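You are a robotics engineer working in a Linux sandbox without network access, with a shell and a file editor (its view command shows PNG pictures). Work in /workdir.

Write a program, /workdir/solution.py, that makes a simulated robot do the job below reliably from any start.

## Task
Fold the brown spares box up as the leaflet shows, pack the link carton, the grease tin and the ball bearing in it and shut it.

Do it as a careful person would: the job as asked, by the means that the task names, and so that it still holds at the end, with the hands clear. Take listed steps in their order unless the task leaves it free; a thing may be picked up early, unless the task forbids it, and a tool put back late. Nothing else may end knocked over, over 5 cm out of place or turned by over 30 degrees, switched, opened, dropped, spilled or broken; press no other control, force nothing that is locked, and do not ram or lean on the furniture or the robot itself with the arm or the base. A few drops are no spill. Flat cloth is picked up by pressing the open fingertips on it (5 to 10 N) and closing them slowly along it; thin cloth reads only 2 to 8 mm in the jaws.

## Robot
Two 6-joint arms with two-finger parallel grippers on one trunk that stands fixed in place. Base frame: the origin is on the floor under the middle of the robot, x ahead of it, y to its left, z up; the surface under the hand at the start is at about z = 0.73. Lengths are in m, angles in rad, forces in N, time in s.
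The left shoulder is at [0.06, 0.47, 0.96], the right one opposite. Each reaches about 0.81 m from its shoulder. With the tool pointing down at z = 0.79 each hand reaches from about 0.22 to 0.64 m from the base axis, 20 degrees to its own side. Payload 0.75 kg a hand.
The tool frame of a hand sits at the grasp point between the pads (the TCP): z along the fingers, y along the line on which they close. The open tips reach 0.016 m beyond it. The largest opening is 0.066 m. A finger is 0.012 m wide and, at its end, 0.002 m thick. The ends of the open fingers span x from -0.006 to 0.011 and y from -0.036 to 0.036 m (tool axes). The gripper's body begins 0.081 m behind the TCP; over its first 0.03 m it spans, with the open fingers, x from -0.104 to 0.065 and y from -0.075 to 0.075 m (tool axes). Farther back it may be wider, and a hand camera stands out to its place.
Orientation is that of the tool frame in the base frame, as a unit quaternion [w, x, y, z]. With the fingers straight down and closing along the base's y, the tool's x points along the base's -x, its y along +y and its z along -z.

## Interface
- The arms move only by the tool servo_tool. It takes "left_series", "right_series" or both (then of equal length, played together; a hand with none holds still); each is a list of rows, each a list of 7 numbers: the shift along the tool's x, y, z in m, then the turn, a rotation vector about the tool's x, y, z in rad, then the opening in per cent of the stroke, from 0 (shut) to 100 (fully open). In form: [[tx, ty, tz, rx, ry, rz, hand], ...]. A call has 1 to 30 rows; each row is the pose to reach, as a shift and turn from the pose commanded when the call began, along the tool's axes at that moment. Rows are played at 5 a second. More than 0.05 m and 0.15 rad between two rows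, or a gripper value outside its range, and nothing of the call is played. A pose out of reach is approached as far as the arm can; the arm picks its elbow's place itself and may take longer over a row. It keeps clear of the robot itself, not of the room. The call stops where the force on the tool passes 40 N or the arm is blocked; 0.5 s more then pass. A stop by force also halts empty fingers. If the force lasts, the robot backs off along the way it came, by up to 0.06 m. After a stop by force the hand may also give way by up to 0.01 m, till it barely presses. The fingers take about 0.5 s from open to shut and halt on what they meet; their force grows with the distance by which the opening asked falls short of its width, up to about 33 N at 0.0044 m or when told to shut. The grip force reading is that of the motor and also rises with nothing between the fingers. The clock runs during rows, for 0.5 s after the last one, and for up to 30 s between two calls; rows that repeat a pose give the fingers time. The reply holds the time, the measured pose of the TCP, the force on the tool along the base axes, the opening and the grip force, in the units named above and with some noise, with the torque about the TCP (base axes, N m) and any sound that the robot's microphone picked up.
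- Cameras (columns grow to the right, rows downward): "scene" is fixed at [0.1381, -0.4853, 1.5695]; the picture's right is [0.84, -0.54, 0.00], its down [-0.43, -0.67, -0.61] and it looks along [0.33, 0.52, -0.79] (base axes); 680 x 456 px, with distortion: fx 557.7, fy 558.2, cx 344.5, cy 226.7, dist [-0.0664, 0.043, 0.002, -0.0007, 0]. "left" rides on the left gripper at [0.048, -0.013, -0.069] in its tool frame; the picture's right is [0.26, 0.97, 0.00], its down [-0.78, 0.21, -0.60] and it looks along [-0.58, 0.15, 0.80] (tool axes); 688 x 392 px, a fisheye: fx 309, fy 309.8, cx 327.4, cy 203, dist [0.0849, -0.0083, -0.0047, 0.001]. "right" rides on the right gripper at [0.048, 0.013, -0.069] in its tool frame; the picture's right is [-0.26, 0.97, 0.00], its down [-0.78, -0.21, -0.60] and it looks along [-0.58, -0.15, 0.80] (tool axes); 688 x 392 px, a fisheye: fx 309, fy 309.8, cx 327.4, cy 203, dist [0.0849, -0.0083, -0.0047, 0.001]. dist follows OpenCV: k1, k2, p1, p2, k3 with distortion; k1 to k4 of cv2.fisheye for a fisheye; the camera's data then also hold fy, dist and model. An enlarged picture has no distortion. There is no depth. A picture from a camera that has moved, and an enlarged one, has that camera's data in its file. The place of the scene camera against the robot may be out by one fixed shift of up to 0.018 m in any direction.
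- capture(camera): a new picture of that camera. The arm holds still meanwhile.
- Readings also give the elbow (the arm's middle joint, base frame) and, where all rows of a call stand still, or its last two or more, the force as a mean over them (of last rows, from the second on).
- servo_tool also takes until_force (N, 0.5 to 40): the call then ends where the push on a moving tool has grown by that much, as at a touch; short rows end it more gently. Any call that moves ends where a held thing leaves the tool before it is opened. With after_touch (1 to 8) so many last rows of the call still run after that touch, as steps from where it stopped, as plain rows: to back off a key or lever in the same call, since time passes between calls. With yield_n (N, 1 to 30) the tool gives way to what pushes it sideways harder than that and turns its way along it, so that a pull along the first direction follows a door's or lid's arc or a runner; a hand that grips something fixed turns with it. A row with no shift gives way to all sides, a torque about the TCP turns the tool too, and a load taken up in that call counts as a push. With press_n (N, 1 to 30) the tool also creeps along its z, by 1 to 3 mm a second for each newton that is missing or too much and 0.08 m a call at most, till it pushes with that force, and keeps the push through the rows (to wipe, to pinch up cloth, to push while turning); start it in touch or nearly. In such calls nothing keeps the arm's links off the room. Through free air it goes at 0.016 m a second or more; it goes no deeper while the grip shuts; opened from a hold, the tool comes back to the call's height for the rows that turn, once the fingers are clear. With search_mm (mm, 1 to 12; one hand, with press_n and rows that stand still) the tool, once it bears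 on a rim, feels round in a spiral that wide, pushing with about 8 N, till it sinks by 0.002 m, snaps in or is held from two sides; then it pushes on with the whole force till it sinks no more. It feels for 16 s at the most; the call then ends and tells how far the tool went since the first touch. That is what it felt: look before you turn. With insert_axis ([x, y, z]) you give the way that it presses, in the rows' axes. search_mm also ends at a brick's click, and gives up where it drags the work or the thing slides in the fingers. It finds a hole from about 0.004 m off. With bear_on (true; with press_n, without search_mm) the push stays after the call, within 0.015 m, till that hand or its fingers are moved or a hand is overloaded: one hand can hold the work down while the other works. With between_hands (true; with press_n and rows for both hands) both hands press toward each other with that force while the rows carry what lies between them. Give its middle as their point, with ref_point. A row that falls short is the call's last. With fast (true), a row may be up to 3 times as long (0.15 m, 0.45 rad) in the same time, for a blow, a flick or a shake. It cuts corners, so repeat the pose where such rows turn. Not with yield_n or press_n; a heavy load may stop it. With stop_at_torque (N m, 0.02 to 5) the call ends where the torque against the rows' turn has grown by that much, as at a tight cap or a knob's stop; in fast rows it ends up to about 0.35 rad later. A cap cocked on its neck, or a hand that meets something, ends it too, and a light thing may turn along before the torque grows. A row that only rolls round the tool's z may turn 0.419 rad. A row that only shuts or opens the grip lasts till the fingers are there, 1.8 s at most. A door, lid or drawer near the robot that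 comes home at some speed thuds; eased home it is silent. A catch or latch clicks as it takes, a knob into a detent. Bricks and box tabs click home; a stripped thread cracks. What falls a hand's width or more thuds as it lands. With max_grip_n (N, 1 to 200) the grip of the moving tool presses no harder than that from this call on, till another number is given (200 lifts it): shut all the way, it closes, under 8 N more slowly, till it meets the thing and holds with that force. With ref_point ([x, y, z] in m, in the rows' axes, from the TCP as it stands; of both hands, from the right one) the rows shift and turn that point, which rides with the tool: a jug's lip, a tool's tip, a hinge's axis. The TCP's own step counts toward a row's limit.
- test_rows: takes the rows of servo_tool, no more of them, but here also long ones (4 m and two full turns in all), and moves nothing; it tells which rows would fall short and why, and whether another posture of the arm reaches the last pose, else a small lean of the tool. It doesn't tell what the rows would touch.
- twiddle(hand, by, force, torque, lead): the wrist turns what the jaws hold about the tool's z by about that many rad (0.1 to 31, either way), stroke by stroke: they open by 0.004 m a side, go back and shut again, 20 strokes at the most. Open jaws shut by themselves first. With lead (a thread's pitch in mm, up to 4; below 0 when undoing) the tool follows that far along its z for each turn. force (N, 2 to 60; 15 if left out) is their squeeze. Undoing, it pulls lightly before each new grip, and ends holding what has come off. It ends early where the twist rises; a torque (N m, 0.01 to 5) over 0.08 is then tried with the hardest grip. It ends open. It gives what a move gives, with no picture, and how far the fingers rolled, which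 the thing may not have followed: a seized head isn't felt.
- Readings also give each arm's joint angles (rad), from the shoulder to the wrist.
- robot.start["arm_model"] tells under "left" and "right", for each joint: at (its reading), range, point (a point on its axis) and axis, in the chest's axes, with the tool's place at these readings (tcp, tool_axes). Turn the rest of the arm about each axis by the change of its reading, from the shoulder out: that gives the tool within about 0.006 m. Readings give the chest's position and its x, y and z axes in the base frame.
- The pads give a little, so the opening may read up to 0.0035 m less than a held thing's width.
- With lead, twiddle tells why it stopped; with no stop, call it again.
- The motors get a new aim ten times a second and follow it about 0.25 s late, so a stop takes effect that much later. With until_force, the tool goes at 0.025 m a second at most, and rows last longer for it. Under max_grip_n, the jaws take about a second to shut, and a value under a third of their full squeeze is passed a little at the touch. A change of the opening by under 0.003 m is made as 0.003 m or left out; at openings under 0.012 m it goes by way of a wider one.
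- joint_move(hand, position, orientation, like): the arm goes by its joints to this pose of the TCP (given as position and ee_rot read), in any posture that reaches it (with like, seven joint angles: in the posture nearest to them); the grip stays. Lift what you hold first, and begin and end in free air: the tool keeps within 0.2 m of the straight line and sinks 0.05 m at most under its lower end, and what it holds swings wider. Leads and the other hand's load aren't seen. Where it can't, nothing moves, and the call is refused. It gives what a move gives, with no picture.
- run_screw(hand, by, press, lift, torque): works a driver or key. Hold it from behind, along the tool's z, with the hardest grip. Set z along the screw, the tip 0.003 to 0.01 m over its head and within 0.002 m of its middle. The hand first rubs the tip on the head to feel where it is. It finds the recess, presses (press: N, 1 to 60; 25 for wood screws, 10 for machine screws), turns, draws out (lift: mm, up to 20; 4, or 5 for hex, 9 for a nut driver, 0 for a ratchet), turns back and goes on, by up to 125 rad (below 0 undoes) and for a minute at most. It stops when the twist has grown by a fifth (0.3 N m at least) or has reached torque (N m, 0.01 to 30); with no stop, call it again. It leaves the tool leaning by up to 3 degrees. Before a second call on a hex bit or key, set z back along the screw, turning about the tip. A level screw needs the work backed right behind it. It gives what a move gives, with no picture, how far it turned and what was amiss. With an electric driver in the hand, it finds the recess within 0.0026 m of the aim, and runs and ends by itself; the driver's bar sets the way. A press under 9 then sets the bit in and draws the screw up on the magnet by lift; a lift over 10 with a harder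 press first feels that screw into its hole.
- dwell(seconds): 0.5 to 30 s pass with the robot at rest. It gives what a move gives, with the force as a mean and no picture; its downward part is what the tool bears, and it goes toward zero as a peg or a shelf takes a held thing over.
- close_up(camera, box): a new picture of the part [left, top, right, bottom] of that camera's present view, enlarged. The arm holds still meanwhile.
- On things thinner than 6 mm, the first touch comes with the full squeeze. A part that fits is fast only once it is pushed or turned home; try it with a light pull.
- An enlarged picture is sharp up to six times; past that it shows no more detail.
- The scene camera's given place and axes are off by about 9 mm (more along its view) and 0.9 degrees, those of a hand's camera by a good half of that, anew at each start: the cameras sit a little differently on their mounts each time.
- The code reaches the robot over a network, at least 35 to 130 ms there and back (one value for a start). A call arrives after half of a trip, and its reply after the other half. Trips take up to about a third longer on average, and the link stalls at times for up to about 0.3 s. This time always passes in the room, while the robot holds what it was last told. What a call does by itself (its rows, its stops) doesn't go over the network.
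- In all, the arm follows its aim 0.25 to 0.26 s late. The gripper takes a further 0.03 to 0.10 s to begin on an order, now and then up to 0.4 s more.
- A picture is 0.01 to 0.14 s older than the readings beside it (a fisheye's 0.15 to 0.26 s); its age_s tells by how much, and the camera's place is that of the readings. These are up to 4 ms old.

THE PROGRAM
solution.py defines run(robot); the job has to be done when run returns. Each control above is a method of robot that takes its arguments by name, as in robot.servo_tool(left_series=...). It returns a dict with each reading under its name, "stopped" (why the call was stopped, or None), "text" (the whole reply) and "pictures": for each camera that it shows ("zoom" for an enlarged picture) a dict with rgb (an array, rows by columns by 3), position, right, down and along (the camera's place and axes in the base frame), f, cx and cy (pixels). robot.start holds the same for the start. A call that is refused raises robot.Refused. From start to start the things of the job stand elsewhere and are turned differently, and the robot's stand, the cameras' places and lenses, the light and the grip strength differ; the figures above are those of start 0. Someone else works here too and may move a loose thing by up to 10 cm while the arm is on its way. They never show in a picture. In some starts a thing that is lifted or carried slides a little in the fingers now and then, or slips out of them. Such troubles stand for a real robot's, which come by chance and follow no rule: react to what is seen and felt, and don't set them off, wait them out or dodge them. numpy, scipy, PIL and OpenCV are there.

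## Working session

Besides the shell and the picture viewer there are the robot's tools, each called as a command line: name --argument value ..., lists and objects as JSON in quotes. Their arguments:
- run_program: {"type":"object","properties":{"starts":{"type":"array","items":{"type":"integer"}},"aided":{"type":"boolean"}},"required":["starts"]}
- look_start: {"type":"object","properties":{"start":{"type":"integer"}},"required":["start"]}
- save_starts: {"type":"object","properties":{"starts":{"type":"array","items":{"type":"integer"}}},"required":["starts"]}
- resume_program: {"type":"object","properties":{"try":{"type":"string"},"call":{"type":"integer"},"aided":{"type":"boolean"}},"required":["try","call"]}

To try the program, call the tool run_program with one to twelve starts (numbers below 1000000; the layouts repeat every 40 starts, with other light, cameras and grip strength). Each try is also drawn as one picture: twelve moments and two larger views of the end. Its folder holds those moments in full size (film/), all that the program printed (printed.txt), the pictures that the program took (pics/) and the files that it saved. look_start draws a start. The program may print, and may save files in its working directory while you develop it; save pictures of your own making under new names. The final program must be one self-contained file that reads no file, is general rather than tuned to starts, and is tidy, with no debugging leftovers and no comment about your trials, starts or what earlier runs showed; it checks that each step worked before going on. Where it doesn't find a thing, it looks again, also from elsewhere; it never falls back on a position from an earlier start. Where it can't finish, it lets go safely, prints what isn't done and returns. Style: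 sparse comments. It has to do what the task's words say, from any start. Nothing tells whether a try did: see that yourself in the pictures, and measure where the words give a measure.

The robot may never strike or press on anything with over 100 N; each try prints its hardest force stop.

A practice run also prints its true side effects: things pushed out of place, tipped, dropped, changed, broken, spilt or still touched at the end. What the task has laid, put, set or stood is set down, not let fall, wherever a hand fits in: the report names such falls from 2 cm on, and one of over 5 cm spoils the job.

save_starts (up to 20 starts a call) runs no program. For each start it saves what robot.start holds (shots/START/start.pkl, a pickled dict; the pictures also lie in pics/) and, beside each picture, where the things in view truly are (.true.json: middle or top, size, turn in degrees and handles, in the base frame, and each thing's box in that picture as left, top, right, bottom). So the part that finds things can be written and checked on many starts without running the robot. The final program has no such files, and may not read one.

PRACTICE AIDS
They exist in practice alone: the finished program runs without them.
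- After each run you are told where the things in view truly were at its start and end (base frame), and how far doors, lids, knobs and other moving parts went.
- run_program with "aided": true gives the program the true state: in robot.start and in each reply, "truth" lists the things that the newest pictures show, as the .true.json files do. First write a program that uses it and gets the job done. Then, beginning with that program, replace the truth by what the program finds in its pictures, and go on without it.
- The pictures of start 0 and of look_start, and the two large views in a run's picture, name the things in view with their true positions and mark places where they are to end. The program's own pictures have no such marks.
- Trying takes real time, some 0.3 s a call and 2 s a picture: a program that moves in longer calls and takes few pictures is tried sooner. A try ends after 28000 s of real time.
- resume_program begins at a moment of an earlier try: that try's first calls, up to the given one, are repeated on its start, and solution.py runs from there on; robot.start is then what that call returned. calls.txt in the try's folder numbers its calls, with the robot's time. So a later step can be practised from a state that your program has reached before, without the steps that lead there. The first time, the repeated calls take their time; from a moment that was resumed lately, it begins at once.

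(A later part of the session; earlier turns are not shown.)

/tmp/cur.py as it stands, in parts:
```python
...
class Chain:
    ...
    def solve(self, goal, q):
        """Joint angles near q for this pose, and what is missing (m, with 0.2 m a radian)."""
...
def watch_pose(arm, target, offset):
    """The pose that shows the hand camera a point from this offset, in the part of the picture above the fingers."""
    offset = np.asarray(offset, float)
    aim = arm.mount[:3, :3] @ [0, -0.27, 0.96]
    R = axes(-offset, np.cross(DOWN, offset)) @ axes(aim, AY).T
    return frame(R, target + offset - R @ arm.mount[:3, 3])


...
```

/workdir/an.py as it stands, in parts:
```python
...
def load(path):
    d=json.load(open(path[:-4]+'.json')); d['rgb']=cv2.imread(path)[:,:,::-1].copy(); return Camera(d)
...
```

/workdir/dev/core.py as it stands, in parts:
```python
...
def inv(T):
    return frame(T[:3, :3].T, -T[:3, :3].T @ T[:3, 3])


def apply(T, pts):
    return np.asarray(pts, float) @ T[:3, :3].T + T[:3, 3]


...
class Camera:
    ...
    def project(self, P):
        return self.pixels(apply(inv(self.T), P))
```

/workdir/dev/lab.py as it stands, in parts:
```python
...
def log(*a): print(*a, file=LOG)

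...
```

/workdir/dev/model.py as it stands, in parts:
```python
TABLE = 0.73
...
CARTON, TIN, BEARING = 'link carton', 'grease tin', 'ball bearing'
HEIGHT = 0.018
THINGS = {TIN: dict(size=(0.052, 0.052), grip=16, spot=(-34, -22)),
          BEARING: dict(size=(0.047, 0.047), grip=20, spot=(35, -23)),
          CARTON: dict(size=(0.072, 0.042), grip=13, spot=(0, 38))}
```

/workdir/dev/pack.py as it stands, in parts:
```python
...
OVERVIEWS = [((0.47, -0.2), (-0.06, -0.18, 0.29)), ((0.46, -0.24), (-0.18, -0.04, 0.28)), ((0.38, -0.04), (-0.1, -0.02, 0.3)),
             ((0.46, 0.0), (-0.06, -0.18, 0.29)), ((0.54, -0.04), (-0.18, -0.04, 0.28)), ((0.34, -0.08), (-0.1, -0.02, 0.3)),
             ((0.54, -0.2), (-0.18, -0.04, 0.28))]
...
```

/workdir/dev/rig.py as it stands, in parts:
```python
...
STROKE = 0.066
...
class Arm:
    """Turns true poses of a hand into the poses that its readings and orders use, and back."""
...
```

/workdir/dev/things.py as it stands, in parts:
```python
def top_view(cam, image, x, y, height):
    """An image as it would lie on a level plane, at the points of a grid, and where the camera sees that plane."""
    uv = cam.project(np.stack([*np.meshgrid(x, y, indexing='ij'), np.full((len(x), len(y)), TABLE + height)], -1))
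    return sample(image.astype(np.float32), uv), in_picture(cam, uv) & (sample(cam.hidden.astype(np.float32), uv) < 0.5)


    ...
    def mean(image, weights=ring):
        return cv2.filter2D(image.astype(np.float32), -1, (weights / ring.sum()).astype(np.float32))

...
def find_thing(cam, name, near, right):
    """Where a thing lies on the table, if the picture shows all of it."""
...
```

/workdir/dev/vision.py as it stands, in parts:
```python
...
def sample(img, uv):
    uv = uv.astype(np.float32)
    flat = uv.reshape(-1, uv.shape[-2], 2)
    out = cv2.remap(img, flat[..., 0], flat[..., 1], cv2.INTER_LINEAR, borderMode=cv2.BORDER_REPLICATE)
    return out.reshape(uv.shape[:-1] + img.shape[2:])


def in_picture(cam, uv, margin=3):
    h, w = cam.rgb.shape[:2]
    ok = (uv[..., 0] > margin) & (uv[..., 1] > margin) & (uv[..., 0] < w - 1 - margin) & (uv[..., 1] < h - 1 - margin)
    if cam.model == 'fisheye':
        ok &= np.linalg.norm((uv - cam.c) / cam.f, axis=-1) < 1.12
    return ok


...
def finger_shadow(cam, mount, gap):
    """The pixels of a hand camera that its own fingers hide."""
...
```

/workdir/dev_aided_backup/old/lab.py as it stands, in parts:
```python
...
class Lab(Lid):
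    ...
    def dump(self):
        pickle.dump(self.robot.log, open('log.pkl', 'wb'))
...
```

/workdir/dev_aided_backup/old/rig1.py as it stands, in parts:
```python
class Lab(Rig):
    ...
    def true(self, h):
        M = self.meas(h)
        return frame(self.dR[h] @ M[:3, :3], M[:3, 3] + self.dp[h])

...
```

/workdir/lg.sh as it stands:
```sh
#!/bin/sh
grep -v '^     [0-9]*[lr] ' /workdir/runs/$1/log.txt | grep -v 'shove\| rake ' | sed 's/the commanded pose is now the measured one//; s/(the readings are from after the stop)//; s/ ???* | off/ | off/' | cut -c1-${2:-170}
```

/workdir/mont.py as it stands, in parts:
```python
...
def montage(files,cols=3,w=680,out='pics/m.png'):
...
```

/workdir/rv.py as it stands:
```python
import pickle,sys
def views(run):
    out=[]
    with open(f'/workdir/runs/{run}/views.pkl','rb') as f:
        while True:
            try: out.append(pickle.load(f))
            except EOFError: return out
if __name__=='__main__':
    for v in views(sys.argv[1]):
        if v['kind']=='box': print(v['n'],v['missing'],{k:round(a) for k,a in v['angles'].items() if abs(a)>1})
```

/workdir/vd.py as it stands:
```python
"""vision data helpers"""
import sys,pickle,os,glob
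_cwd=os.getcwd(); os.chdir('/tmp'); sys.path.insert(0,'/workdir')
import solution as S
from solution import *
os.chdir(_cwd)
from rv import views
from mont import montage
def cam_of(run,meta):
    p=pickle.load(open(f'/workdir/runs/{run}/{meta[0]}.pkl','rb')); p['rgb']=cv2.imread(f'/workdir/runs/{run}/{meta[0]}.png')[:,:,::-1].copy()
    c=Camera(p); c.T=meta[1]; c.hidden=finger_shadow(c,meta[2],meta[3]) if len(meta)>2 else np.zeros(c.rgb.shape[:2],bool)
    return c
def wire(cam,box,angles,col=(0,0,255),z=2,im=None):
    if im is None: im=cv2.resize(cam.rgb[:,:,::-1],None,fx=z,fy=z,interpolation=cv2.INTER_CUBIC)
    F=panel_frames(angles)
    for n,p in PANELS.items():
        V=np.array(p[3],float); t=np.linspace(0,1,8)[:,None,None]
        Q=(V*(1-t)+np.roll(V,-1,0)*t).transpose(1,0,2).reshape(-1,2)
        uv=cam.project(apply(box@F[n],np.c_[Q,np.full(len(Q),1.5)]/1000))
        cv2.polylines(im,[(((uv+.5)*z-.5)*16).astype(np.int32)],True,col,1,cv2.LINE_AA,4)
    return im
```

View /workdir/pics/m.png

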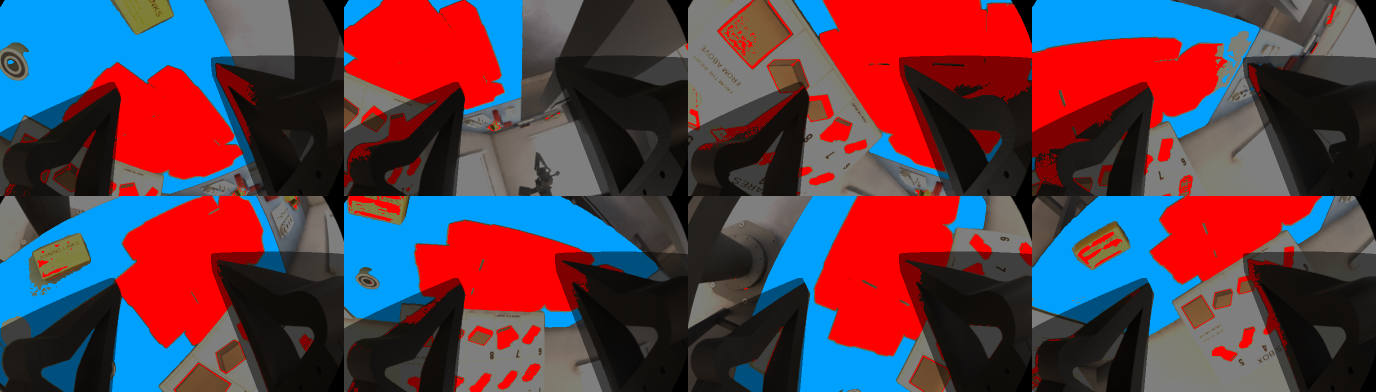

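```bash
cd /workdir; ./lg.sh 100_start56 250 | head -20; cat tt.py | head -40; sed -n 100,151p dev/lab.py; ls runs/100_start56/*.png | tail -14
```

```text
[42 75s] edges [ 0.252 -0.268] views [('r', 221, 7.7), ('r', 166, 5.4), ('r', 131, 6.4)]
[89 140s] FAILED begin: the right hand cannot reach [0.359 0.026 0.92 ]
from vd import *
import collections,time
runs=[os.path.basename(r) for a in sys.argv[1].split(',') for r in sorted(glob.glob(f'runs/{a}*')) if os.path.exists(r+'/views.pkl')]
E=collections.defaultdict(list); t0=time.time()
for run in runs:
    cks=sorted(glob.glob(f'runs/{run}/ck_*.pkl'))
    if not cks: continue
    edges=pickle.load(open(cks[0],'rb'))['edges']
    for v in views(run):
        if v['kind']=='box': continue
        c=cam_of(run,v['cam'])
        for n in ([v['name']] if v['kind']=='thing' else v['things']):
            T=v['things'][n]; inbox=np.abs(apply(inv(v['box']),T[:3,3])[:2]).max()<0.08
            uv=c.project(T[:3,3]+np.array([[i,j,0.018] for i in (-.025,.025) for j in (-.025,.025)])); vis=(in_picture(c,uv)&(sample(c.hidden.astype(np.float32),uv[None])[0]<.5)).all()
            F=find_thing(c,n,*edges)
            if F is None:
                if vis: print('missed',run,v['n'],v['kind'],n,T[:2,3].round(2),'inbox'*int(inbox))
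                continue
            d=np.r_[(F-T)[:2,3]*1000,((yaw_of(F)-yaw_of(T)+90)%180-90)*(n==CARTON)]
            if np.abs(d).max()>6: print('off',run,v['n'],v['kind'],n,d.round(1),T[:2,3].round(2))
            else: E[v['kind'],n].append(d)
for k in sorted(E): print(k,len(E[k]),np.mean(E[k],0).round(1),np.std(E[k],0).round(1))
print(time.time()-t0)
                t = list(self.read_truth()); t[2] = [n for n in t[2] if n in getattr(self, 'early', t[2])]; self.early = list(NAMES.values())
                A = {**t[1], 'bend': t[1].get('top', 0) + t[1].get('inner', 0)}; d = inv(t[0]) @ self.box
                wrong = ' '.join(f'{n}:{self.angles[n]:.0f}/{A[n]:.0f}' for n in self.loose if n in A and n not in t[2] and abs(A[n] - self.angles[n]) > 4.5)
                self.report(tag + (f' WRONG {wrong}' if wrong else '') + (f' POSE {(d[:2, 3] * 1000).round(1)} {yaw_of(d):.1f}' if stride(d, np.eye(4), 0.0035, 0.02) > 1 else ''), *t, before[0])
            else:
                t = (self.box, {n: a for n, a in self.angles.items() if n != 'bend'}, [], dict(tilt=0, centre=[0, 0, 0])); self.report(tag, *t, before[0])
            self.keep('box', cams=self.cams, before=before, hoped=hoped, loose=loose or self.loose, box=t[0], angles=dict(t[1]), missing=t[2], focus=focus, aided=self.aided)
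    def peek(self, tag='', h=None, k=0, size=0.4, at=(0, 0, 30)):
        if not (self.peeks and self.aided): return
        self.robot.fresh = {}; self.scene_picture(apply(self.box, np.array(at) / 1000), size)
        self.report(f'peek {tag} ' + ('' if h is None else f"tip {self.tip(h, k).round(1)} F {self.arms[h].force} gap {self.arms[h].gap * 1000:.0f}"), *self.read_truth())
    def true_things(self):
        return {n: self.gauge @ planar(*t['centre'][:2], t['yaw']) for n, t in self.robot.fresh.items() if n in THINGS}
    def overview(self, *a):
        self.robot.fresh = {}; cam = super().overview(*a)
        if 'gauge' in self.__dict__: self.keep('things', cam=cam.meta, things=self.true_things(), box=self.box)
        return cam
    def find_things(self, names, *a):
        n = self.robot.n; super().find_things(names, *a)
        for name in names:
            if name in self.robot.truth:
                t = self.robot.truth[name]; d = (self.things[name] - self.gauge @ planar(*t['centre'][:2], 0))[:2, 3] * 1000
                if np.abs(d).max() > 8: self.note(f'WRONG {name} {d.round()} true {t["centre"]} tilt {t.get("tilt")}')
        if self.robot.n - n > 5: self.note(f'    found after {self.robot.n - n} calls')
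    def hover(self, name, f):
        self.robot.fresh = {}; r = super().hover(name, f)
        self.keep('thing', cam=self.cams['right'], name=name, things=self.true_things(), box=self.box)
        if r is None: self.note(f'MOVED? {name} from {self.things[name][:2, 3].round(3)} true {self.robot.truth.get(name, {}).get("centre")}')
        return r
    def play(self, paths, **kw):
        try: super().play(paths, **kw)
        finally:
            for h in paths:
                if h[0] in self.trace:
                    a = self.arms[h]; e = np.degrees(rotvec(a.goal[:3, :3].T @ a.pose()[:3, :3]))
                    f = lambda v: ','.join(f'{x:.1f}' for x in v)
                    log(f"     {self.robot.n}{h[0]} {f(self.tip(h, -1))} / {f(self.tip(h, 1))} g{a.gap * 1000:.1f}/{self.reply[h + '_grip_force']:.0f} F{','.join(f'{x:.0f}' for x in a.force)} d{','.join(f'{x:.0f}' for x in (a.pose() - a.goal)[:3, 3] * 1000)} r{f(e)}")
    def pry(self, *a, **k):
        self.trace = 'l'
        try: super().pry(*a, **k)
        finally: self.trace = ''
    def steps(self, first='begin', last='shut'):
        S = self.STEPS
        for step in S[S.index(first):S.index(last) + 1]:
            try:
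                if step != 'begin': self.checkpoint(step)
                getattr(self, step)()
            except (Trouble, self.robot.Refused) as e:
                self.note(f'FAILED {step}: {e}'); print('FAILED', step, e); return
            except Exception:
                traceback.print_exc(); return
        self.checkpoint('end'); print('done', self.robot.n, round(self.robot.t))
runs/100_start56/v0044_zoom.png
runs/100_start56/v0046_right.png
runs/100_start56/v0048_right.png
runs/100_start56/v0056_right.png
runs/100_start56/v0058_right.png
runs/100_start56/v0067_right.png
runs/100_start56/v0069_right.png
runs/100_start56/v0077_right.png
runs/100_start56/v0079_right.png
runs/100_start56/v0081_right.png
runs/100_start56/v0083_right.png
runs/100_start56/v0085_right.png
runs/100_start56/v0087_right.png
runs/100_start56/v0089_right.png
```

```bash
cd /workdir; cat runs/100_start56/log.txt | cut -c1-200; python3 -c "
from mont import montage
montage([f'runs/100_start56/v00{n}_right.png' for n in (46,67,77,79,81,83,85,87,89)],3,460)"
```

```text
[42 75s] edges [ 0.252 -0.268] views [('r', 221, 7.7), ('r', 166, 5.4), ('r', 131, 6.4)]
[46 77s] rake ball bearing [ 0.543 -0.208] [ 0.42 -0.23]
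[53 88s]     shove miss [ 1. -1.] F [5.6 2.6 3.4]
[56 92s] rake link carton [ 0.593 -0.124] [ 0.53 -0.23]
[64 104s]     shove miss [-1.  3.] F [3.9 2.6 2.3]
[67 108s] rake grease tin [ 0.316 -0.195] [ 0.3  -0.23]
[74 118s]     shove miss [-0.  1.] F [2.  3.1 4.6]
[89 140s] FAILED begin: the right hand cannot reach [0.359 0.026 0.92 ]
```

View /workdir/pics/m.png

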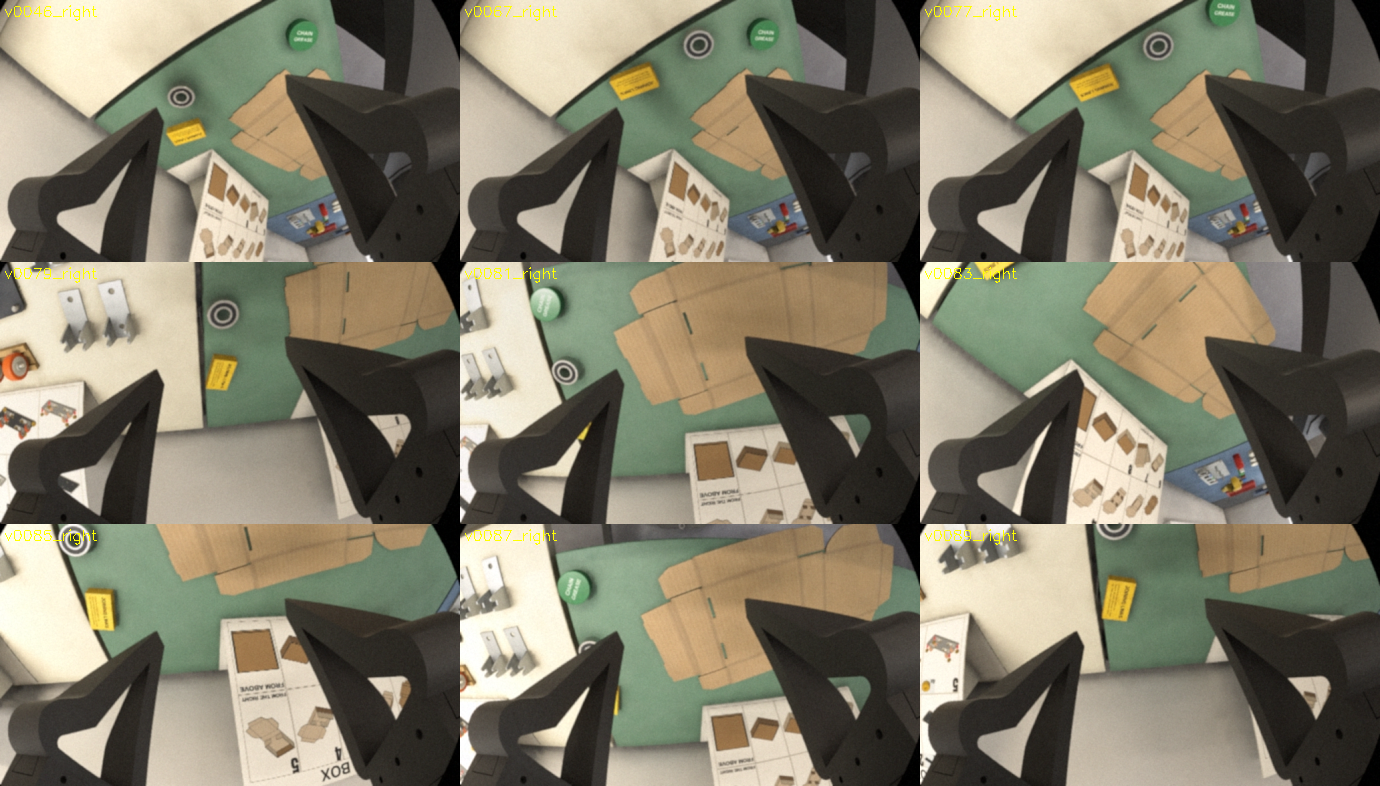

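```bash
cd /workdir; grep -n "THINGS *=" -A4 dev/*.py | head; cat > /tmp/tin.py <<'E'
import sys; sys.path.insert(0,'/workdir'); import os; os.chdir('/workdir')
from vd import *
data=[]
for r in sorted(glob.glob('runs/*_start*')):
    run=os.path.basename(r)
    if int(run[:3])<76 or not os.path.exists(r+'/views.pkl'): continue
    cks=sorted(glob.glob(f'{r}/ck_*.pkl'))
    edges=pickle.load(open(cks[0],'rb'))['edges'] if cks else (0.252,-0.268)
    for v in views(run):
        if v['kind']=='box' or not os.path.exists(f"{r}/{v['cam'][0]}.pkl"): continue
        data.append((run,v['n'],v['kind'],v.get('name'),v['cam'],v['things'],v['box'],edges))
pickle.dump(data,open('/tmp/thingdata.pkl','wb')); print(len(data), sum('grease tin' in d[5] for d in data))
E
python3 /tmp/tin.py
```

```text
dev/model.py:72:THINGS = {TIN: dict(size=(0.052, 0.052), grip=16, spot=(-34, -22)),
dev/model.py-73-          BEARING: dict(size=(0.047, 0.047), grip=20, spot=(35, -23)),
dev/model.py-74-          CARTON: dict(size=(0.072, 0.042), grip=13, spot=(0, 38))}
657 657
```

```bash
cd /workdir; cat > /tmp/tin2.py <<'E'
import sys; sys.path.insert(0,'/workdir'); import os; os.chdir('/workdir')
from vd import *
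import time
def disc_mean(image, weights, area):
    return cv2.filter2D(image.astype(np.float32), -1, (weights / area.sum()).astype(np.float32))
def find_tin(cam, x, y):
    top, shown = top_view(cam, np.log(cam.rgb + 20), x, y, HEIGHT)
    gx, gy = np.gradient(cv2.GaussianBlur(top, (0, 0), 1), axis=(0, 1))
    size = (gx**2 + gy**2).sum(-1) + 0.015**2
    u, v = np.mgrid[-27:28, -27:28]
    r, phi = np.hypot(u, v), np.arctan2(v, u)
    rim, band, label = np.abs(r - 26) < 1, np.abs(r - 22) < 2, r < 15
    score = disc_mean((gx**2 - gy**2).sum(-1) / size, rim * np.cos(2 * phi), rim) + disc_mean(2 * (gx * gy).sum(-1) / size, rim * np.sin(2 * phi), rim)
    green=disc_mean(top[..., 1] - top[..., 0] > 0.03, band, band)
    text=disc_mean(np.sqrt(size), label, label)
    score *= (disc_mean(shown, rim, rim) > 0.85) * (green > 0.85) * (text>0.018)
    i, j = np.unravel_index(score.argmax(), score.shape)
    return x[i], y[j], score[i, j], green[i,j], text[i,j]
data=pickle.load(open('/tmp/thingdata.pkl','rb'))
out=[]; t0=time.time()
for run,n,kind,name,meta,things,box,edges in data:
    c=cam_of(run,meta); T=things[TIN]
    uv=c.project(T[:3,3]+np.array([[.026*np.cos(a),.026*np.sin(a),0.018] for a in np.arange(0,6.28,.3)])); vis=(in_picture(c,uv)&(sample(c.hidden.astype(np.float32),uv[None])[0]<.5)).mean()
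    near,right=edges
    x, y = np.arange(near - 0.03, near + 0.5, 0.001), np.arange(right - 0.03, 0.3, 0.001)
    f=find_tin(c,x,y); F=find_thing(c,TIN,*edges)
    inbox=np.abs(apply(inv(box),T[:3,3])[:2]).max()<0.08
    out.append((run,n,kind,vis,inbox,(np.array(f[:2])-T[:2,3])*1000,*f[2:],None if F is None else (F-T)[:2,3]*1000))
pickle.dump(out,open('/tmp/tin2.pkl','wb')); print(time.time()-t0)
good=[o for o in out if np.abs(o[5]).max()<6]; bad=[o for o in out if np.abs(o[5]).max()>=6]
q=[0,1,5,25,50,95,100]
print('good',len(good),[np.percentile([o[k] for o in good],q).round(3) for k in (6,7,8)])
print('err',np.mean([o[5] for o in good],0),np.std([o[5] for o in good],0))
old=[o for o in out if o[9] is not None]; print('old',len(old),np.mean([o[9] for o in old],0),np.std([o[9] for o in old],0))
for o in sorted(bad,key=lambda o:-o[6])[:14]: print('bad',*o[:3],round(o[3],2),o[4],o[5].round(),np.round(o[6:9],3),o[9] if o[9] is None else o[9].round())
for o in sorted(good,key=lambda o:o[6])[:8]: print('low',*o[:3],round(o[3],2),o[4],o[5].round(),np.round(o[6:9],3),o[9] if o[9] is None else o[9].round())
print('missed while visible',[(o[0],o[1],o[4],round(float(o[6]),2)) for o in bad if o[3]>.95])
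E
python3 /tmp/tin2.py
```

```text
160.22146248817444
good 414 [array([0.543, 0.651, 0.782, 0.852, 0.875, 0.961, 0.968]), array([0.852, 0.893, 1.   , 1.   , 1.   , 1.   , 1.   ]), array([0.051, 0.055, 0.09 , 0.134, 0.147, 0.169, 0.191])]
err [-0.21565875  1.16527017] [2.03148396 1.36254426]
old 363 [-0.30344851  1.52057899] [2.00339687 1.33269683]
bad 099_start45 48 thing 1.0 False [-6. -1.] [0.838 1.    0.159] [-5. -0.]
bad 091_start46 530 thing 1.0 True [5. 6.] [0.768 0.93  0.133] None
bad 100_start58 62 thing 0.81 False [-8.  1.] [0.755 1.    0.142] [-5.  2.]
bad 078_start9 487 things 1.0 False [7. 3.] [0.741 1.    0.153] [6. 3.]
bad 091_start50 50 thing 1.0 False [-9. -5.] [0.64  1.    0.145] None
bad 100_start59 75 things 0.76 False [-9. 17.] [0.587 1.    0.107] None
bad 100_start59 91 things 0.76 False [-8. 16.] [0.583 1.    0.109] None
bad 100_start59 473 things 0.76 False [-5.  8.] [0.573 1.    0.091] None
bad 078_start2 68 thing 0.57 False [ -9. -24.] [0.519 0.962 0.079] None
bad 078_start38 85 things 0.67 False [-15.  10.] [0.505 1.    0.099] None
bad 100_start55 61 things 0.57 False [-198.  -44.] [0.444 0.994 0.019] None
bad 078_start14 48 thing 0.48 False [-182.  112.] [0.384 0.991 0.018] None
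bad 100_start55 76 thing 0.0 False [-111.   55.] [0.381 1.    0.018] None
bad 077_start7 50 thing 0.76 False [ 5. 10.] [0.377 1.    0.089] None
low 100_start59 479 things 0.76 False [-3.  1.] [0.543 1.    0.121] None
low 091_start44 565 things 0.76 True [5. 1.] [0.545 0.91  0.12 ] None
low 091_start44 590 things 0.76 True [ 5. -1.] [0.567 0.891 0.119] None
low 091_start44 50 thing 1.0 False [-2.  0.] [0.63  1.    0.128] [-3.  0.]
low 100_start59 448 things 0.76 False [-2. -2.] [0.645 1.    0.123] [-2. -1.]
low 100_start53 62 thing 0.86 False [-3.  1.] [0.685 0.976 0.143] None
low 078_start9 48 things 1.0 False [4. 5.] [0.701 0.852 0.082] None
low 078_start2 46 things 1.0 False [1. 0.] [0.707 1.    0.084] [ 0. -1.]
missed while visible [('078_start14', 578, np.True_, 0.31), ('078_start9', 487, np.False_, 0.74), ('078_start9', 511, np.True_, 0.32), ('091_start46', 530, np.True_, 0.77), ('091_start48', 497, np.True_, 0.29), ('091_start48', 525, np.True_, 0.27), ('091_start50', 50, np.False_, 0.64), ('099_start45', 48, np.False_, 0.84), ('100_start61', 614, np.True_, 0.29)]
```

```bash
cd /workdir; python3 - <<'E'
import pickle,numpy as np
out=pickle.load(open('/tmp/tin2.pkl','rb'))
print([(o[0],o[1],round(float(o[6]),2),round(float(o[3]),2),bool(o[4])) for o in out if o[9] is not None and o[6]<0.62])
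print([(o[0],o[1],round(float(o[6]),2),round(float(o[3]),2),o[5].round()) for o in out if o[0]=='100_start56' and o[1]>75])
E
cat dev/rig.py; cat dev/moves.py
```

```text
[]
[('100_start56', 77, 0.33, 0.67, array([13.,  9.])), ('100_start56', 79, 0.32, 0.0, array([298.,  -5.])), ('100_start56', 81, 0.73, 1.0, array([1., 3.])), ('100_start56', 83, 0.33, 0.0, array([246., 237.])), ('100_start56', 85, 0.29, 0.0, array([243., 250.])), ('100_start56', 87, 0.78, 1.0, array([-0.,  4.])), ('100_start56', 89, 0.29, 0.0, array([164.,  -0.]))]
HANDS = ('left', 'right')
STROKE = 0.066
DOWN = np.array([0.0, 0.0, -1.0])
STIFFNESS = np.array([68.0, 240.0, 220.0, 60.0, 130.0, 30.0])
SAG = np.array([0, 2.23, 2.5, 10.7, 6.3, 0]) / 1000
PLAY = np.array([4.8, 3.0, 5.7, 2.7, 2.4, 5.4]) / 1000
DRAG = np.array([0, 1.14, 0.7, 0, 0, 0]) / 1000


class Trouble(Exception):
    pass


def stride(A, B, step, turn):
    return max(np.linalg.norm(A[:3, 3] - B[:3, 3]) / step, np.linalg.norm(rotvec(A[:3, :3].T @ B[:3, :3])) / turn)


def subdivide(rows, sizes):
    counts = np.maximum(np.ceil(sizes - 0.02), 1)
    return [(blend(A, B, s), a + (b - a) * s, e + (f - e) * s)
            for (A, a, e), (B, b, f), n in zip(rows, rows[1:], counts) for s in np.arange(1, n + 1) / n]


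class Arm:
    """Turns true poses of a hand into the poses that its readings and orders use, and back."""

    def __init__(self, start, hand):
        self.hand = hand
        self.chain = Chain(start, hand)
        self.offset, self.lean, self.trim = np.zeros((3, 6))
        self.mount, self.lens = MOUNT[hand], Camera(start['pictures'][hand])
        self.read(start)
        self.resume(start)
        self.grip, self.gentle = self.gap, False

    def read(self, reply):
        h = self.hand
        self.q = self.chain.solve(read_pose(reply, h), np.array(reply[h + '_joint angles'])[self.chain.used])[0]
        self.gap = reply[h + '_finger_gap']
        self.force = np.array(reply[h + '_force'])  # dev

    def resume(self, reply):
        self.cmd, self.goal, self.push, self.adrift = read_pose(reply, self.hand), self.pose(), np.zeros(3), True

    def pose(self):
        return self.chain.forward(self.q + self.offset)[0]

    def orders(self, rows):
        """For rows of true pose, opening and push: what to ask of the soft joints, with a lead for their sag and friction."""
        out, lean, cmd = [], self.lean, self.cmd
        q = last = self.q + self.offset
        for T, gap, push in rows:
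            q, miss = self.chain.solve(T, q)
            if miss > 0.004:
                raise Trouble(f'the {self.hand} hand cannot reach {T[:3, 3].round(3)}')
            torque, weight = self.chain.jacobian(q)[1][:3].T @ push, self.chain.weight(q)
            want = q + torque / STIFFNESS
            lean = np.clip(lean + (want - last) / 0.002, -1, 1)
            q_cmd = want - self.offset + self.trim - SAG * weight + lean * (PLAY + DRAG * np.abs(weight - torque))
            before, cmd = cmd, self.chain.forward(q_cmd)[0]
            size = max(stride(before, cmd, 0.047, 0.142), np.abs(want - last).max() / 0.17)
            out.append(dict(cmd=cmd, lean=lean, goal=T, grip=gap, push=push, size=size))
            last = want
        return out


class Rig:
    clicks = 0

    def __init__(self, robot):
        self.robot = robot
        self.arms = {h: Arm(robot.start, h) for h in HANDS}
        self.reply = robot.start

    @property
    def mishaps(self):
        return Trouble, self.robot.Refused, ValueError

    def listen(self, reply):
        self.clicks += sum(line.count('click') for line in reply['text'].splitlines() if line.startswith('heard'))
        return reply

    def take(self, reply):
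        self.reply = self.listen(reply)
        for arm in self.arms.values():
            arm.read(reply)

    def anchor(self, hand):
        """Gives the present order once more in absolute terms, so that later shifts count from a known pose."""
        arm = self.arms[hand]
        x, y, z, w = Rot.from_matrix(arm.cmd[:3, :3]).as_quat().tolist()
        self.take(self.robot.joint_move(hand=hand, position=arm.cmd[:3, 3].tolist(), orientation=[w, x, y, z],
                                        like=self.reply[hand + '_joint angles']))
        arm.adrift = False

    def grip_limit(self, hands, grip):
        """A limit on the grip is lifted only once the jaws have let go: told to shut, they would squeeze in full."""
        arms = [self.arms[h] for h in hands]
        if not grip and not any(arm.gentle and arm.grip > 0 for arm in arms):
            return {}
        for arm in arms:
            arm.gentle = bool(grip)
        return dict(max_grip_n=grip or 200)

    def play(self, paths, step=0.025, turn=0.1, hold=0, grip=None, carrying=False):
        """Moves the hands through equally long lists of (true pose, opening in m, push in N)."""
        rows = {}
        for h, path in paths.items():
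            rows[h] = [(self.arms[h].goal, self.arms[h].grip, self.arms[h].push)]
            for T, gap, push in path:
                rows[h].append((T, rows[h][-1][1] if gap is None else gap, np.zeros(3) if push is None else np.array(push, float)))
        sizes = [[max(stride(A, B, step, turn), 0.1) + np.linalg.norm(f - e) / 6 for (A, _, e), (B, _, f) in zip(r, r[1:])] for r in rows.values()]
        rows = {h: subdivide(r, np.max(sizes, 0)) + r[-1:] * hold for h, r in rows.items()}
        while rows[h]:
            sizes = np.max([[o['size'] for o in self.arms[h].orders(r)] for h, r in rows.items()], 0)
            rows = {h: subdivide([(self.arms[h].goal, self.arms[h].grip, self.arms[h].push)] + r, sizes) for h, r in rows.items()}
            orders = {h: self.arms[h].orders(r[:30]) for h, r in rows.items()}
            series = {}
            for h in paths:
                steps = [(inv(self.arms[h].cmd) @ o['cmd'], o['grip']) for o in orders[h]]
                series[h + '_series'] = [[*D[:3, 3].tolist(), *rotvec(D[:3, :3]).tolist(), float(np.clip(100 * gap / STROKE, 0, 100))]
                                         for D, gap in steps]
            reply = self.robot.servo_tool(**series, **self.grip_limit(paths, grip))
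            short = re.search(r'.*out of reach.*', reply['text'])
            stop = reply['stopped'] or (short[0] if short else '')
            row = re.search(r'row (\d+)', stop)
            done = min(int(row[1]), len(orders[h])) if row else len(orders[h])
            self.take(reply)
            if stop and (carrying or 'left the tool' not in stop):
                for h, arm in self.arms.items():
                    arm.grip = orders[h][done - 1]['grip'] if h in paths else arm.grip
                    arm.resume(reply)
                raise Trouble(stop)
            for h in paths:
                vars(self.arms[h]).update(orders[h][done - 1])
                if stop:
                    self.arms[h].resume(reply)
            rows = {h: r[min(done, len(r) - bool(stop)):] for h, r in rows.items()}

    def move(self, hand, *goals, gap=None, push=None, **options):
        self.play({hand: [g if isinstance(g, tuple) else (g, gap, push) for g in goals]}, **options)

    def settle(self, hand, T, gap=None, tolerance=0.0015, tries=2, **options):
        """Goes to a pose in free air and takes out what the arm lags."""
        arm = self.arms[hand]
        self.move(hand, T, gap=gap, **options)
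        for _ in range(tries):
            if np.linalg.norm(T[:3, 3] - arm.pose()[:3, 3]) < tolerance:
                break
            arm.trim = arm.trim + 0.6 * (arm.chain.solve(T, arm.q)[0] - arm.q - arm.offset)
            self.move(hand, T)

    def hand_picture(self, hand):
        cam, arm = Camera(self.listen(self.robot.capture(camera=hand))['pictures'][hand]), self.arms[hand]
        cam.T, cam.hidden = arm.pose() @ arm.mount, finger_shadow(cam, arm.mount, arm.gap)
        return cam
AX, AY = np.array([1.0, 0.0, 0.0]), np.array([0.0, 1.0, 0.0])
WRIST, REACH = 0.216, 0.555
FRICTION = 0.42
ACROSS = {'left': AX, 'right': -AX}


def stance(close, tilt=0.0, lean=0.0):
    """Tool axes that close along close, with the hand tilted to its camera's side and then leant toward close."""
    R = axes(DOWN, close)
    return rot(np.cross(UP, close), lean) @ rot(np.cross(UP, R[:, 0]), tilt) @ R


def fingertip(R, k, gap):
    """From the TCP to the middle of finger k's end (0: between the fingers), at the height of its lower corner."""
    return R @ [0.0033, k * gap / 2, TIP] - UP * 0.00485 * abs(R[2, 0])


class Hands(Rig):
    """Moves that are given in mm in the box's frame."""
    holder = None

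    def at(self, p, R, k=0, gap=0.0):
        return self.box @ frame(R, np.asarray(p, float) / 1000 - fingertip(R, k, gap))

    def tip(self, hand, k=0):
        T = inv(self.box) @ self.arms[hand].pose()
        return (T[:3, 3] + fingertip(T[:3, :3], k, self.arms[hand].gap)) * 1000

    def force(self, f):
        return self.box[:3, :3] @ np.asarray(f, float)

    def reaches(self, hand, T):
        """Whether the arm gets to a pose with a little to spare."""
        arm = self.arms[hand]
        beyond = frame(p=0.005 * (DOWN + unit(T[:3, 3] - arm.chain.shoulder))) @ T
        return arm.chain.solve(beyond, arm.q + arm.offset)[1] < 0.001

    def above(self, hand, T, height):
        """A pose raised to this height over the table, and drawn in where the arm would be at full stretch."""
        T = frame(T[:3, :3], [*T[:2, 3], max(TABLE + height, T[2, 3])])
        d = apply(T, [0, 0, TIP - WRIST]) - self.arms[hand].chain.shoulder
        return frame(p=-unit(d * [1, 1, 0]) * max(np.linalg.norm(d) - 0.595, 0)) @ T

    def travel(self, hand, T, gap=None, height=0.11):
        """Up, across and down to a pose."""
        arm = self.arms[hand]
        if np.linalg.norm(arm.goal[:2, 3] - T[:2, 3]) < 0.012:
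            height = 0
        up, over = (self.above(hand, A, height) for A in (arm.goal, T))
        arm.trim = np.zeros(6)
        if arm.adrift:
            self.move(hand, up)
            self.anchor(hand)
        self.move(hand, (up, None, None), (over, gap, None), (T, gap, None), step=0.03, turn=0.12)

    def park(self, *hands):
        for hand in hands:
            if not np.allclose(self.arms[hand].goal, PARK[hand]):
                self.travel(hand, PARK[hand], STROKE, 0.16)

    def press(self, hand, T, force, gap=None):
        """Sets the fingertips down where T expects the surface, and bears on it."""
        arm = self.arms[hand]
        self.travel(hand, frame(p=UP * 0.025) @ T, gap)
        self.settle(hand, frame(p=UP * 0.007) @ T)
        self.move(hand, frame(p=DOWN * 0.002) @ T, step=0.005, hold=1)
        C = frame(T[:3, :3], arm.pose()[:3, 3])
        if force:
            self.move(hand, C, push=DOWN * force, hold=1)
        return C

    def lift_off(self, hand, by=0.02):
        arm = self.arms[hand]
        C = frame(arm.goal[:3, :3], arm.pose()[:3, 3])
        self.move(hand, C, frame(p=UP * by) @ C, step=0.012)

    def let_go(self):
        """The holding hand leaves the box along its fingers."""
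        if self.holder:
            hand, self.holder = self.holder[0], None
            self.lift_off(hand, 0.008)
            self.move(hand, self.arms[hand].goal @ frame(p=[0, 0, -0.03]), step=0.015)

    def back_off(self):
        """Both hands let go of whatever they touch."""
        holding, self.holder = self.holder and self.holder[0], None
        for hand in sorted(HANDS, key=lambda h: h == holding):
            arm = self.arms[hand]
            T = arm.pose()
            if T[2, 3] < TABLE + 0.2:
                with suppress(*self.mishaps):
                    self.move(hand, T, gap=min(arm.gap + 0.012, STROKE), hold=2)
                with suppress(*self.mishaps):
                    self.move(hand, T @ frame(p=[0, 0, -0.04]), step=0.012)

    def attempt(self, act, *args):
        """Does something that may be stopped on the way; the next look tells what came of it."""
        try:
            act(*args)
        except self.mishaps as trouble:
            self.note(f'TROUBLE {trouble!r}')
            self.back_off()

    def shove(self, jobs):
        """Slides what the fingertips bear on till they truly are there. jobs: for each hand, its goal and how hard it bears down."""
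        def miss(hand):
            return (jobs[hand][0] - self.arms[hand].pose())[:3, 3] * [1, 1, 0]

        aims = {h: goal for h, (goal, _) in jobs.items()}
        ways = {h: miss(h) / max(np.linalg.norm(miss(h)), 0.012) for h in jobs}
        for _ in range(3):
            self.play({h: [(aims[h], None, jobs[h][1] * (DOWN + FRICTION * ways[h]))] for h in jobs}, step=0.012, turn=0.04, hold=1)
            self.note('    shove miss ' + ' '.join(f'{(miss(h) * 1000).round()[:2]} F {self.arms[h].force}' for h in jobs))
            if all(miss(h) @ ways[h] < 0.003 for h in jobs):
                break
            aims = {h: frame(p=np.clip(miss(h), -0.015, 0.015)) @ aims[h] for h in jobs}

    def drag(self, goal):
        """Slides the box under the left fingertips. To turn it, the right hand has to help."""
        tilt = max(self.least_tilt('left', apply(B, [0, 0.175, 0]), AX, 16) for B in (self.box, goal))
        self.hold('left', (0, 175), stance(AX, tilt), 18, STROKE)
        left = self.holder
        if np.linalg.norm((goal - self.box)[:2, 3]) > 0.004:
            self.shove({'left': (planar(*goal[:2, 3], yaw_of(self.box)) @ inv(left[2]), 18)})
            self.follow()
        walled = 'front' not in self.loose
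        if abs(yaw_of(inv(goal) @ self.box)) > 2 and (walled or self.angles['bend'] < 40):
            if walled:
                self.grip_front()
            elif self.angles['side-'] < 30:
                spot = apply(self.box, [0, -0.105, 0])
                close = np.cross(self.arms['right'].chain.shoulder - spot, UP)
                self.hold('right', (0, -105), self.box[:3, :3].T @ stance(close, self.least_tilt('right', spot, close)), 18)
            else:
                self.hold('right', (0, -50), stance(-AX, 42), 18)
            self.shove({h: (goal @ inv(held), force) for h, force, held in (left, self.holder)})
            self.release_front() if walled else self.let_go()
            self.holder = left
            self.follow()
        self.let_go()

    def grip_front(self, x=-30, tilt=35):
        R = stance(AY, tilt)
        self.travel('right', self.at([x, -83, 68], R), 0.035)
        self.settle('right', self.at([x, -83, 60], R))
        self.move('right', self.at([x, -83, 28], R), step=0.012, hold=1)
        self.move('right', self.arms['right'].goal, gap=0, hold=4, grip=20)
        self.holder = ('right', 4, inv(self.arms['right'].pose()) @ self.box)

    def release_front(self):
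        self.holder = None
        self.move('right', self.arms['right'].goal, gap=0.03, hold=1)
        clear = self.arms['right'].goal @ frame(p=[0, 0, -0.045])
        self.move('right', clear, frame(p=[0, -0.1, 0]) @ clear)

    def least_tilt(self, hand, p, close, least=0):
        d = self.arms[hand].chain.shoulder - p
        return next((t for t in range(least, 44, 2) if np.linalg.norm(d + stance(close, t)[:, 2] * WRIST) < REACH), 44)

    def follow(self):
        hand, _, held = self.holder
        B = self.arms[hand].pose() @ held
        self.box = planar(*B[:2, 3], yaw_of(B))

    def pry(self, close, hinge, out, length, tilt, top, dip=2.7):
        """Raises a flat panel: one finger bears on the card behind the crease, the other squeezes the edge, and the hand rolls."""
        arm, out = self.arms['left'], np.asarray(out, float)
        k = -int(np.sign(np.dot(close, out)))
        span = min(length + 19, 66) / 1000
        spot = np.r_[hinge, CARD] + (length + 3.5 - span * 1000) * out
        load = DOWN * 26 - self.force(out * 4)

        def pose(lean, gap):
            return self.at(spot, stance(close, tilt, k * lean), k, gap)

        self.press('left', pose(-dip, span), 0, span)
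        spot = self.tip('left', k)
        self.move('left', pose(-dip, span), push=load, hold=1)
        self.move('left', pose(-dip, span - 0.002), gap=0, push=load, hold=3, grip=9)
        self.move('left', *[pose(0.1 * i - dip, span - 0.0035) for i in range(1, 9)], gap=0, push=load)
        spot, held = self.tip('left', k), arm.gap
        for leans, pace in (((4, 10, 16), 0.015), (np.linspace(25, top, 3), 0.035)):
            if arm.gap * 1000 < length + 3:
                break
            self.move('left', *[pose(a, held - 0.001 * length * (a / 140) ** 2) for a in leans], gap=0, push=load, turn=pace)
        R, rest = arm.goal[:3, :3], apply(self.box, self.tip('left', k) / 1000)
        gaps = np.linspace(arm.gap, STROKE, 4)
        self.move('left', *[(frame(R, rest - fingertip(R, k, a)), b, load) for a, b in zip(gaps, np.minimum(gaps + 0.002, STROKE))], hold=2)
        self.lift_off('left', 0.03)

    def against(self, name, angles, spot, R, k=0, gap=0.0, level=False):
        """The pose in which finger k (0: both) just touches the outside of a panel, its tip level with a spot of it."""
        F = panel_frames(angles)[name]
        T = frame(R, apply(F, np.r_[spot, 0] / 1000) - R @ [0.0033, k * gap / 2, TIP])
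        V = np.array([finger_hull(gap, side) for side in ([k] if k else [-1, 1])])
        s = np.linspace(0, 1, 40)[:, None, None, None]
        P = apply(inv(F) @ T, (V[:, :4] * (1 - s) + V[:, 4:8] * s).reshape(-1, 3))
        way = -unit(F[:3, 2] * [1, 1, not level])
        hull = ConvexHull(np.array(PANELS[name][3]) / 1000).equations
        faces = np.vstack([np.insert(hull, 2, 0, axis=1), [0, 0, -1, 0]])
        depth = -(P @ faces[:, :3].T + faces[:, 3])
        shift = (depth / np.maximum(faces[:, :3] @ F[:3, :3].T @ way, 1e-6))[depth[:, :-1].min(1) > 0].min(1).max()
        return self.box @ frame(p=shift * way) @ T

    def hold(self, hand, spot, R, force=20, gap=0.0):
        poses = [self.at([*spot, CARD], R @ rot(AY, tilt)) for tilt in (0, 2, -2, 4, -4, 6, -6)]
        self.press(hand, next((T for T in poses if self.reaches(hand, T)), poses[0]), force, gap)
        self.holder = (hand, force, inv(self.arms[hand].pose()) @ self.box)

    def work(self, hand, rows, **options):
        """Moves one hand through rows of (pose, opening, push) while the holding hand bears against the push."""
        other, force, _ = self.holder
        stay = self.arms[other].goal
        self.play({hand: rows, other: [(stay, None, DOWN * force - (0 if f is None else f * [0.7, 0.7, 0])) for _, _, f in rows]}, **options)
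        self.follow()
```

```bash
cd /workdir; cat > /tmp/ovw.py <<'E'
import sys; sys.path.insert(0,'/workdir'); import os; os.chdir('/workdir')
from vd import *
import json
arms=[Arm(pickle.load(open(f'shots/{s}/start.pkl','rb')),'right') for s in (0,2,7,14,16,33,1003,1011)]
print([a.chain.shoulder.round(3) for a in arms][:4])
pos=[]
for s in range(40):
    for t in json.load(open(f'shots/{s}/pics/000_scene.true.json')):
        if t['name'] in THINGS: pos.append((t['name'],*t['centre'][:2]))
row=[(x,y) for x in np.linspace(.295,.565,8) for y in (-.24,-.22)]
ang=np.arange(0,6.28,.5)
def cover(arm,view,P,r=.031):
    T=watch_pose(arm,np.r_[view[0],TABLE+HEIGHT],view[1]); cam=arm.lens; cam.T=T@arm.mount
    hid=arm.__dict__.setdefault('hid',finger_shadow(cam,arm.mount,STROKE).astype(np.float32))
    Q=np.array([[[x+r*np.cos(a),y+r*np.sin(a),TABLE+HEIGHT] for a in ang] for x,y in P])
    uv=cam.project(Q); return (in_picture(cam,uv)&(sample(hid,uv)<.5)).all(1)
def ok(arm,view):
    T=watch_pose(arm,np.r_[view[0],TABLE+HEIGHT],view[1])
    q,m=arm.chain.solve(T,arm.q); return m<1e-3,q,T
P0=[p[1:] for p in pos]
for v in OVERVIEWS:
    print(v,np.mean([cover(a,v,row).mean() for a in arms]).round(2),np.mean([cover(a,v,P0).mean() for a in arms]).round(2),[int(ok(a,v)[0]) for a in arms],ok(arms[0],v)[1].round(2),ok(arms[0],v)[2][:3,3].round(2))
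res=[]
for tx in (.40,.42,.44,.46):
  for ty in (-.2,-.22,-.24):
    for off in [(-0.06,-0.18,0.29),(-0.03,-0.18,0.29),(-0.0,-0.18,0.29),(-0.06,-0.14,0.3),(-0.03,-0.14,0.3),(-0.06,-0.2,0.31),(-0.03,-0.2,0.31)]:
        v=((tx,ty),off); res.append((np.mean([cover(a,v,row).mean() for a in arms[:4]]),np.mean([cover(a,v,P0).mean() for a in arms[:4]]),v))
for r in sorted(res,key=lambda r:-r[0]-r[1])[:12]: print(np.round(r[:2],2),r[2],[int(ok(a,r[2])[0]) for a in arms],ok(arms[0],r[2])[1].round(2),ok(arms[0],r[2])[2][:3,3].round(2))
E
python3 /tmp/ovw.py
```

```text
[array([ 0.06, -0.47,  0.96]), array([ 0.06, -0.47,  0.96]), array([ 0.06, -0.47,  0.96]), array([ 0.06, -0.47,  0.96])]Traceback (most recent call last):
  File "/tmp/ovw.py", line 9, in <module>
    if t['name'] in THINGS: pos.append((t['name'],*t['centre'][:2]))
       ~^^^^^^^^
TypeError: string indices must be integers, not 'str'
```

```bash
cd /workdir; sed -i "s|for t in json.load(open(f'shots/{s}/pics/000_scene.true.json')):|for t in json.load(open(f'shots/{s}/pics/000_scene.true.json'))['things']:|" /tmp/ovw.py; python3 /tmp/ovw.py
```

```text
[array([ 0.06, -0.47,  0.96]), array([ 0.06, -0.47,  0.96]), array([ 0.06, -0.47,  0.96]), array([ 0.06, -0.47,  0.96])]
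((0.47, -0.2), (-0.06, -0.18, 0.29)) 0.81 0.65 [1, 1, 1, 1, 1, 1, 1, 1] [ 0.26  0.14  1.69  0.24  1.28 -1.1 ] [ 0.43 -0.32  0.98]
((0.46, -0.24), (-0.18, -0.04, 0.28)) 0.62 0.62 [1, 1, 1, 1, 1, 1, 1, 1] [ 0.62 -0.15  2.06 -0.01  0.98  0.36] [ 0.34 -0.27  0.97]
((0.38, -0.04), (-0.1, -0.02, 0.3)) 0.44 0.48 [1, 1, 1, 1, 1, 1, 1, 1] [0.97 0.46 1.21 0.08 1.44 0.73] [ 0.33 -0.06  0.98]
((0.46, 0.0), (-0.06, -0.18, 0.29)) 0.0 0.3 [1, 1, 1, 1, 1, 1, 1, 1] [ 0.69  0.42  1.27  0.2   1.31 -0.64] [ 0.42 -0.12  0.98]
((0.54, -0.04), (-0.18, -0.04, 0.28)) 0.5 0.37 [1, 1, 1, 1, 1, 1, 1, 1] [ 0.86  0.49  1.19 -0.07  1.23  0.61] [ 0.42 -0.07  0.97]
((0.34, -0.08), (-0.1, -0.02, 0.3)) 0.25 0.61 [1, 1, 1, 1, 1, 1, 1, 1] [0.99 0.26 1.51 0.08 1.33 0.74] [ 0.29 -0.1   0.98]
((0.54, -0.2), (-0.18, -0.04, 0.28)) 0.38 0.49 [1, 1, 1, 1, 1, 1, 1, 1] [0.58 0.13 1.73 0.   1.04 0.32] [ 0.42 -0.23  0.97]
[1.   0.71] ((0.46, -0.22), (-0.06, -0.2, 0.31)) [1, 1, 1, 1, 1, 1, 1, 1] [ 0.16  0.06  1.72  0.26  1.35 -1.22] [ 0.42 -0.36  1.  ]
[1.  0.7] ((0.46, -0.2), (-0.03, -0.2, 0.31)) [1, 1, 1, 1, 1, 1, 1, 1] [ 0.21  0.17  1.58  0.24  1.4  -1.29] [ 0.44 -0.34  1.  ]
[1.   0.68] ((0.46, -0.24), (-0.06, -0.2, 0.31)) [1, 1, 1, 1, 1, 1, 1, 1] [ 0.11  0.05  1.73  0.26  1.36 -1.27] [ 0.42 -0.38  1.  ]
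[1.   0.68] ((0.4, -0.2), (-0.0, -0.18, 0.29)) [1, 1, 1, 1, 1, 1, 1, 1] [ 0.3   0.1   1.74  0.22  1.33 -1.37] [ 0.41 -0.32  0.98]
[1.   0.67] ((0.42, -0.2), (-0.0, -0.18, 0.29)) [1, 1, 1, 1, 1, 1, 1, 1] [ 0.28  0.16  1.66  0.22  1.36 -1.38] [ 0.43 -0.32  0.98]
[1.   0.67] ((0.44, -0.2), (-0.03, -0.2, 0.31)) [1, 1, 1, 1, 1, 1, 1, 1] [ 0.22  0.1   1.66  0.24  1.38 -1.29] [ 0.42 -0.34  1.  ]
[1.   0.67] ((0.46, -0.22), (-0.03, -0.2, 0.31)) [1, 1, 1, 1, 1, 1, 1, 1] [ 0.16  0.15  1.6   0.24  1.41 -1.34] [ 0.44 -0.36  1.  ]
[1.   0.64] ((0.44, -0.2), (-0.0, -0.18, 0.29)) [1, 1, 1, 1, 1, 1, 1, 1] [ 0.27  0.22  1.57  0.22  1.38 -1.39] [ 0.45 -0.32  0.98]
[0.94 0.7 ] ((0.46, -0.2), (-0.06, -0.2, 0.31)) [1, 1, 1, 1, 1, 1, 1, 1] [ 0.21  0.07  1.7   0.26  1.34 -1.16] [ 0.42 -0.34  1.  ]
[1.   0.63] ((0.46, -0.2), (-0.0, -0.18, 0.29)) [1, 1, 1, 1, 1, 1, 1, 1] [ 0.26  0.29  1.48  0.22  1.42 -1.39] [ 0.47 -0.32  0.98]
[0.94 0.69] ((0.42, -0.2), (-0.03, -0.2, 0.31)) [1, 1, 1, 1, 1, 1, 1, 1] [ 0.23  0.04  1.74  0.24  1.36 -1.28] [ 0.4  -0.34  1.  ]
[0.94 0.68] ((0.44, -0.2), (-0.06, -0.2, 0.31)) [1, 1, 1, 1, 1, 1, 1, 1] [ 0.23  0.01  1.78  0.26  1.32 -1.16] [ 0.4  -0.34  1.  ]
```

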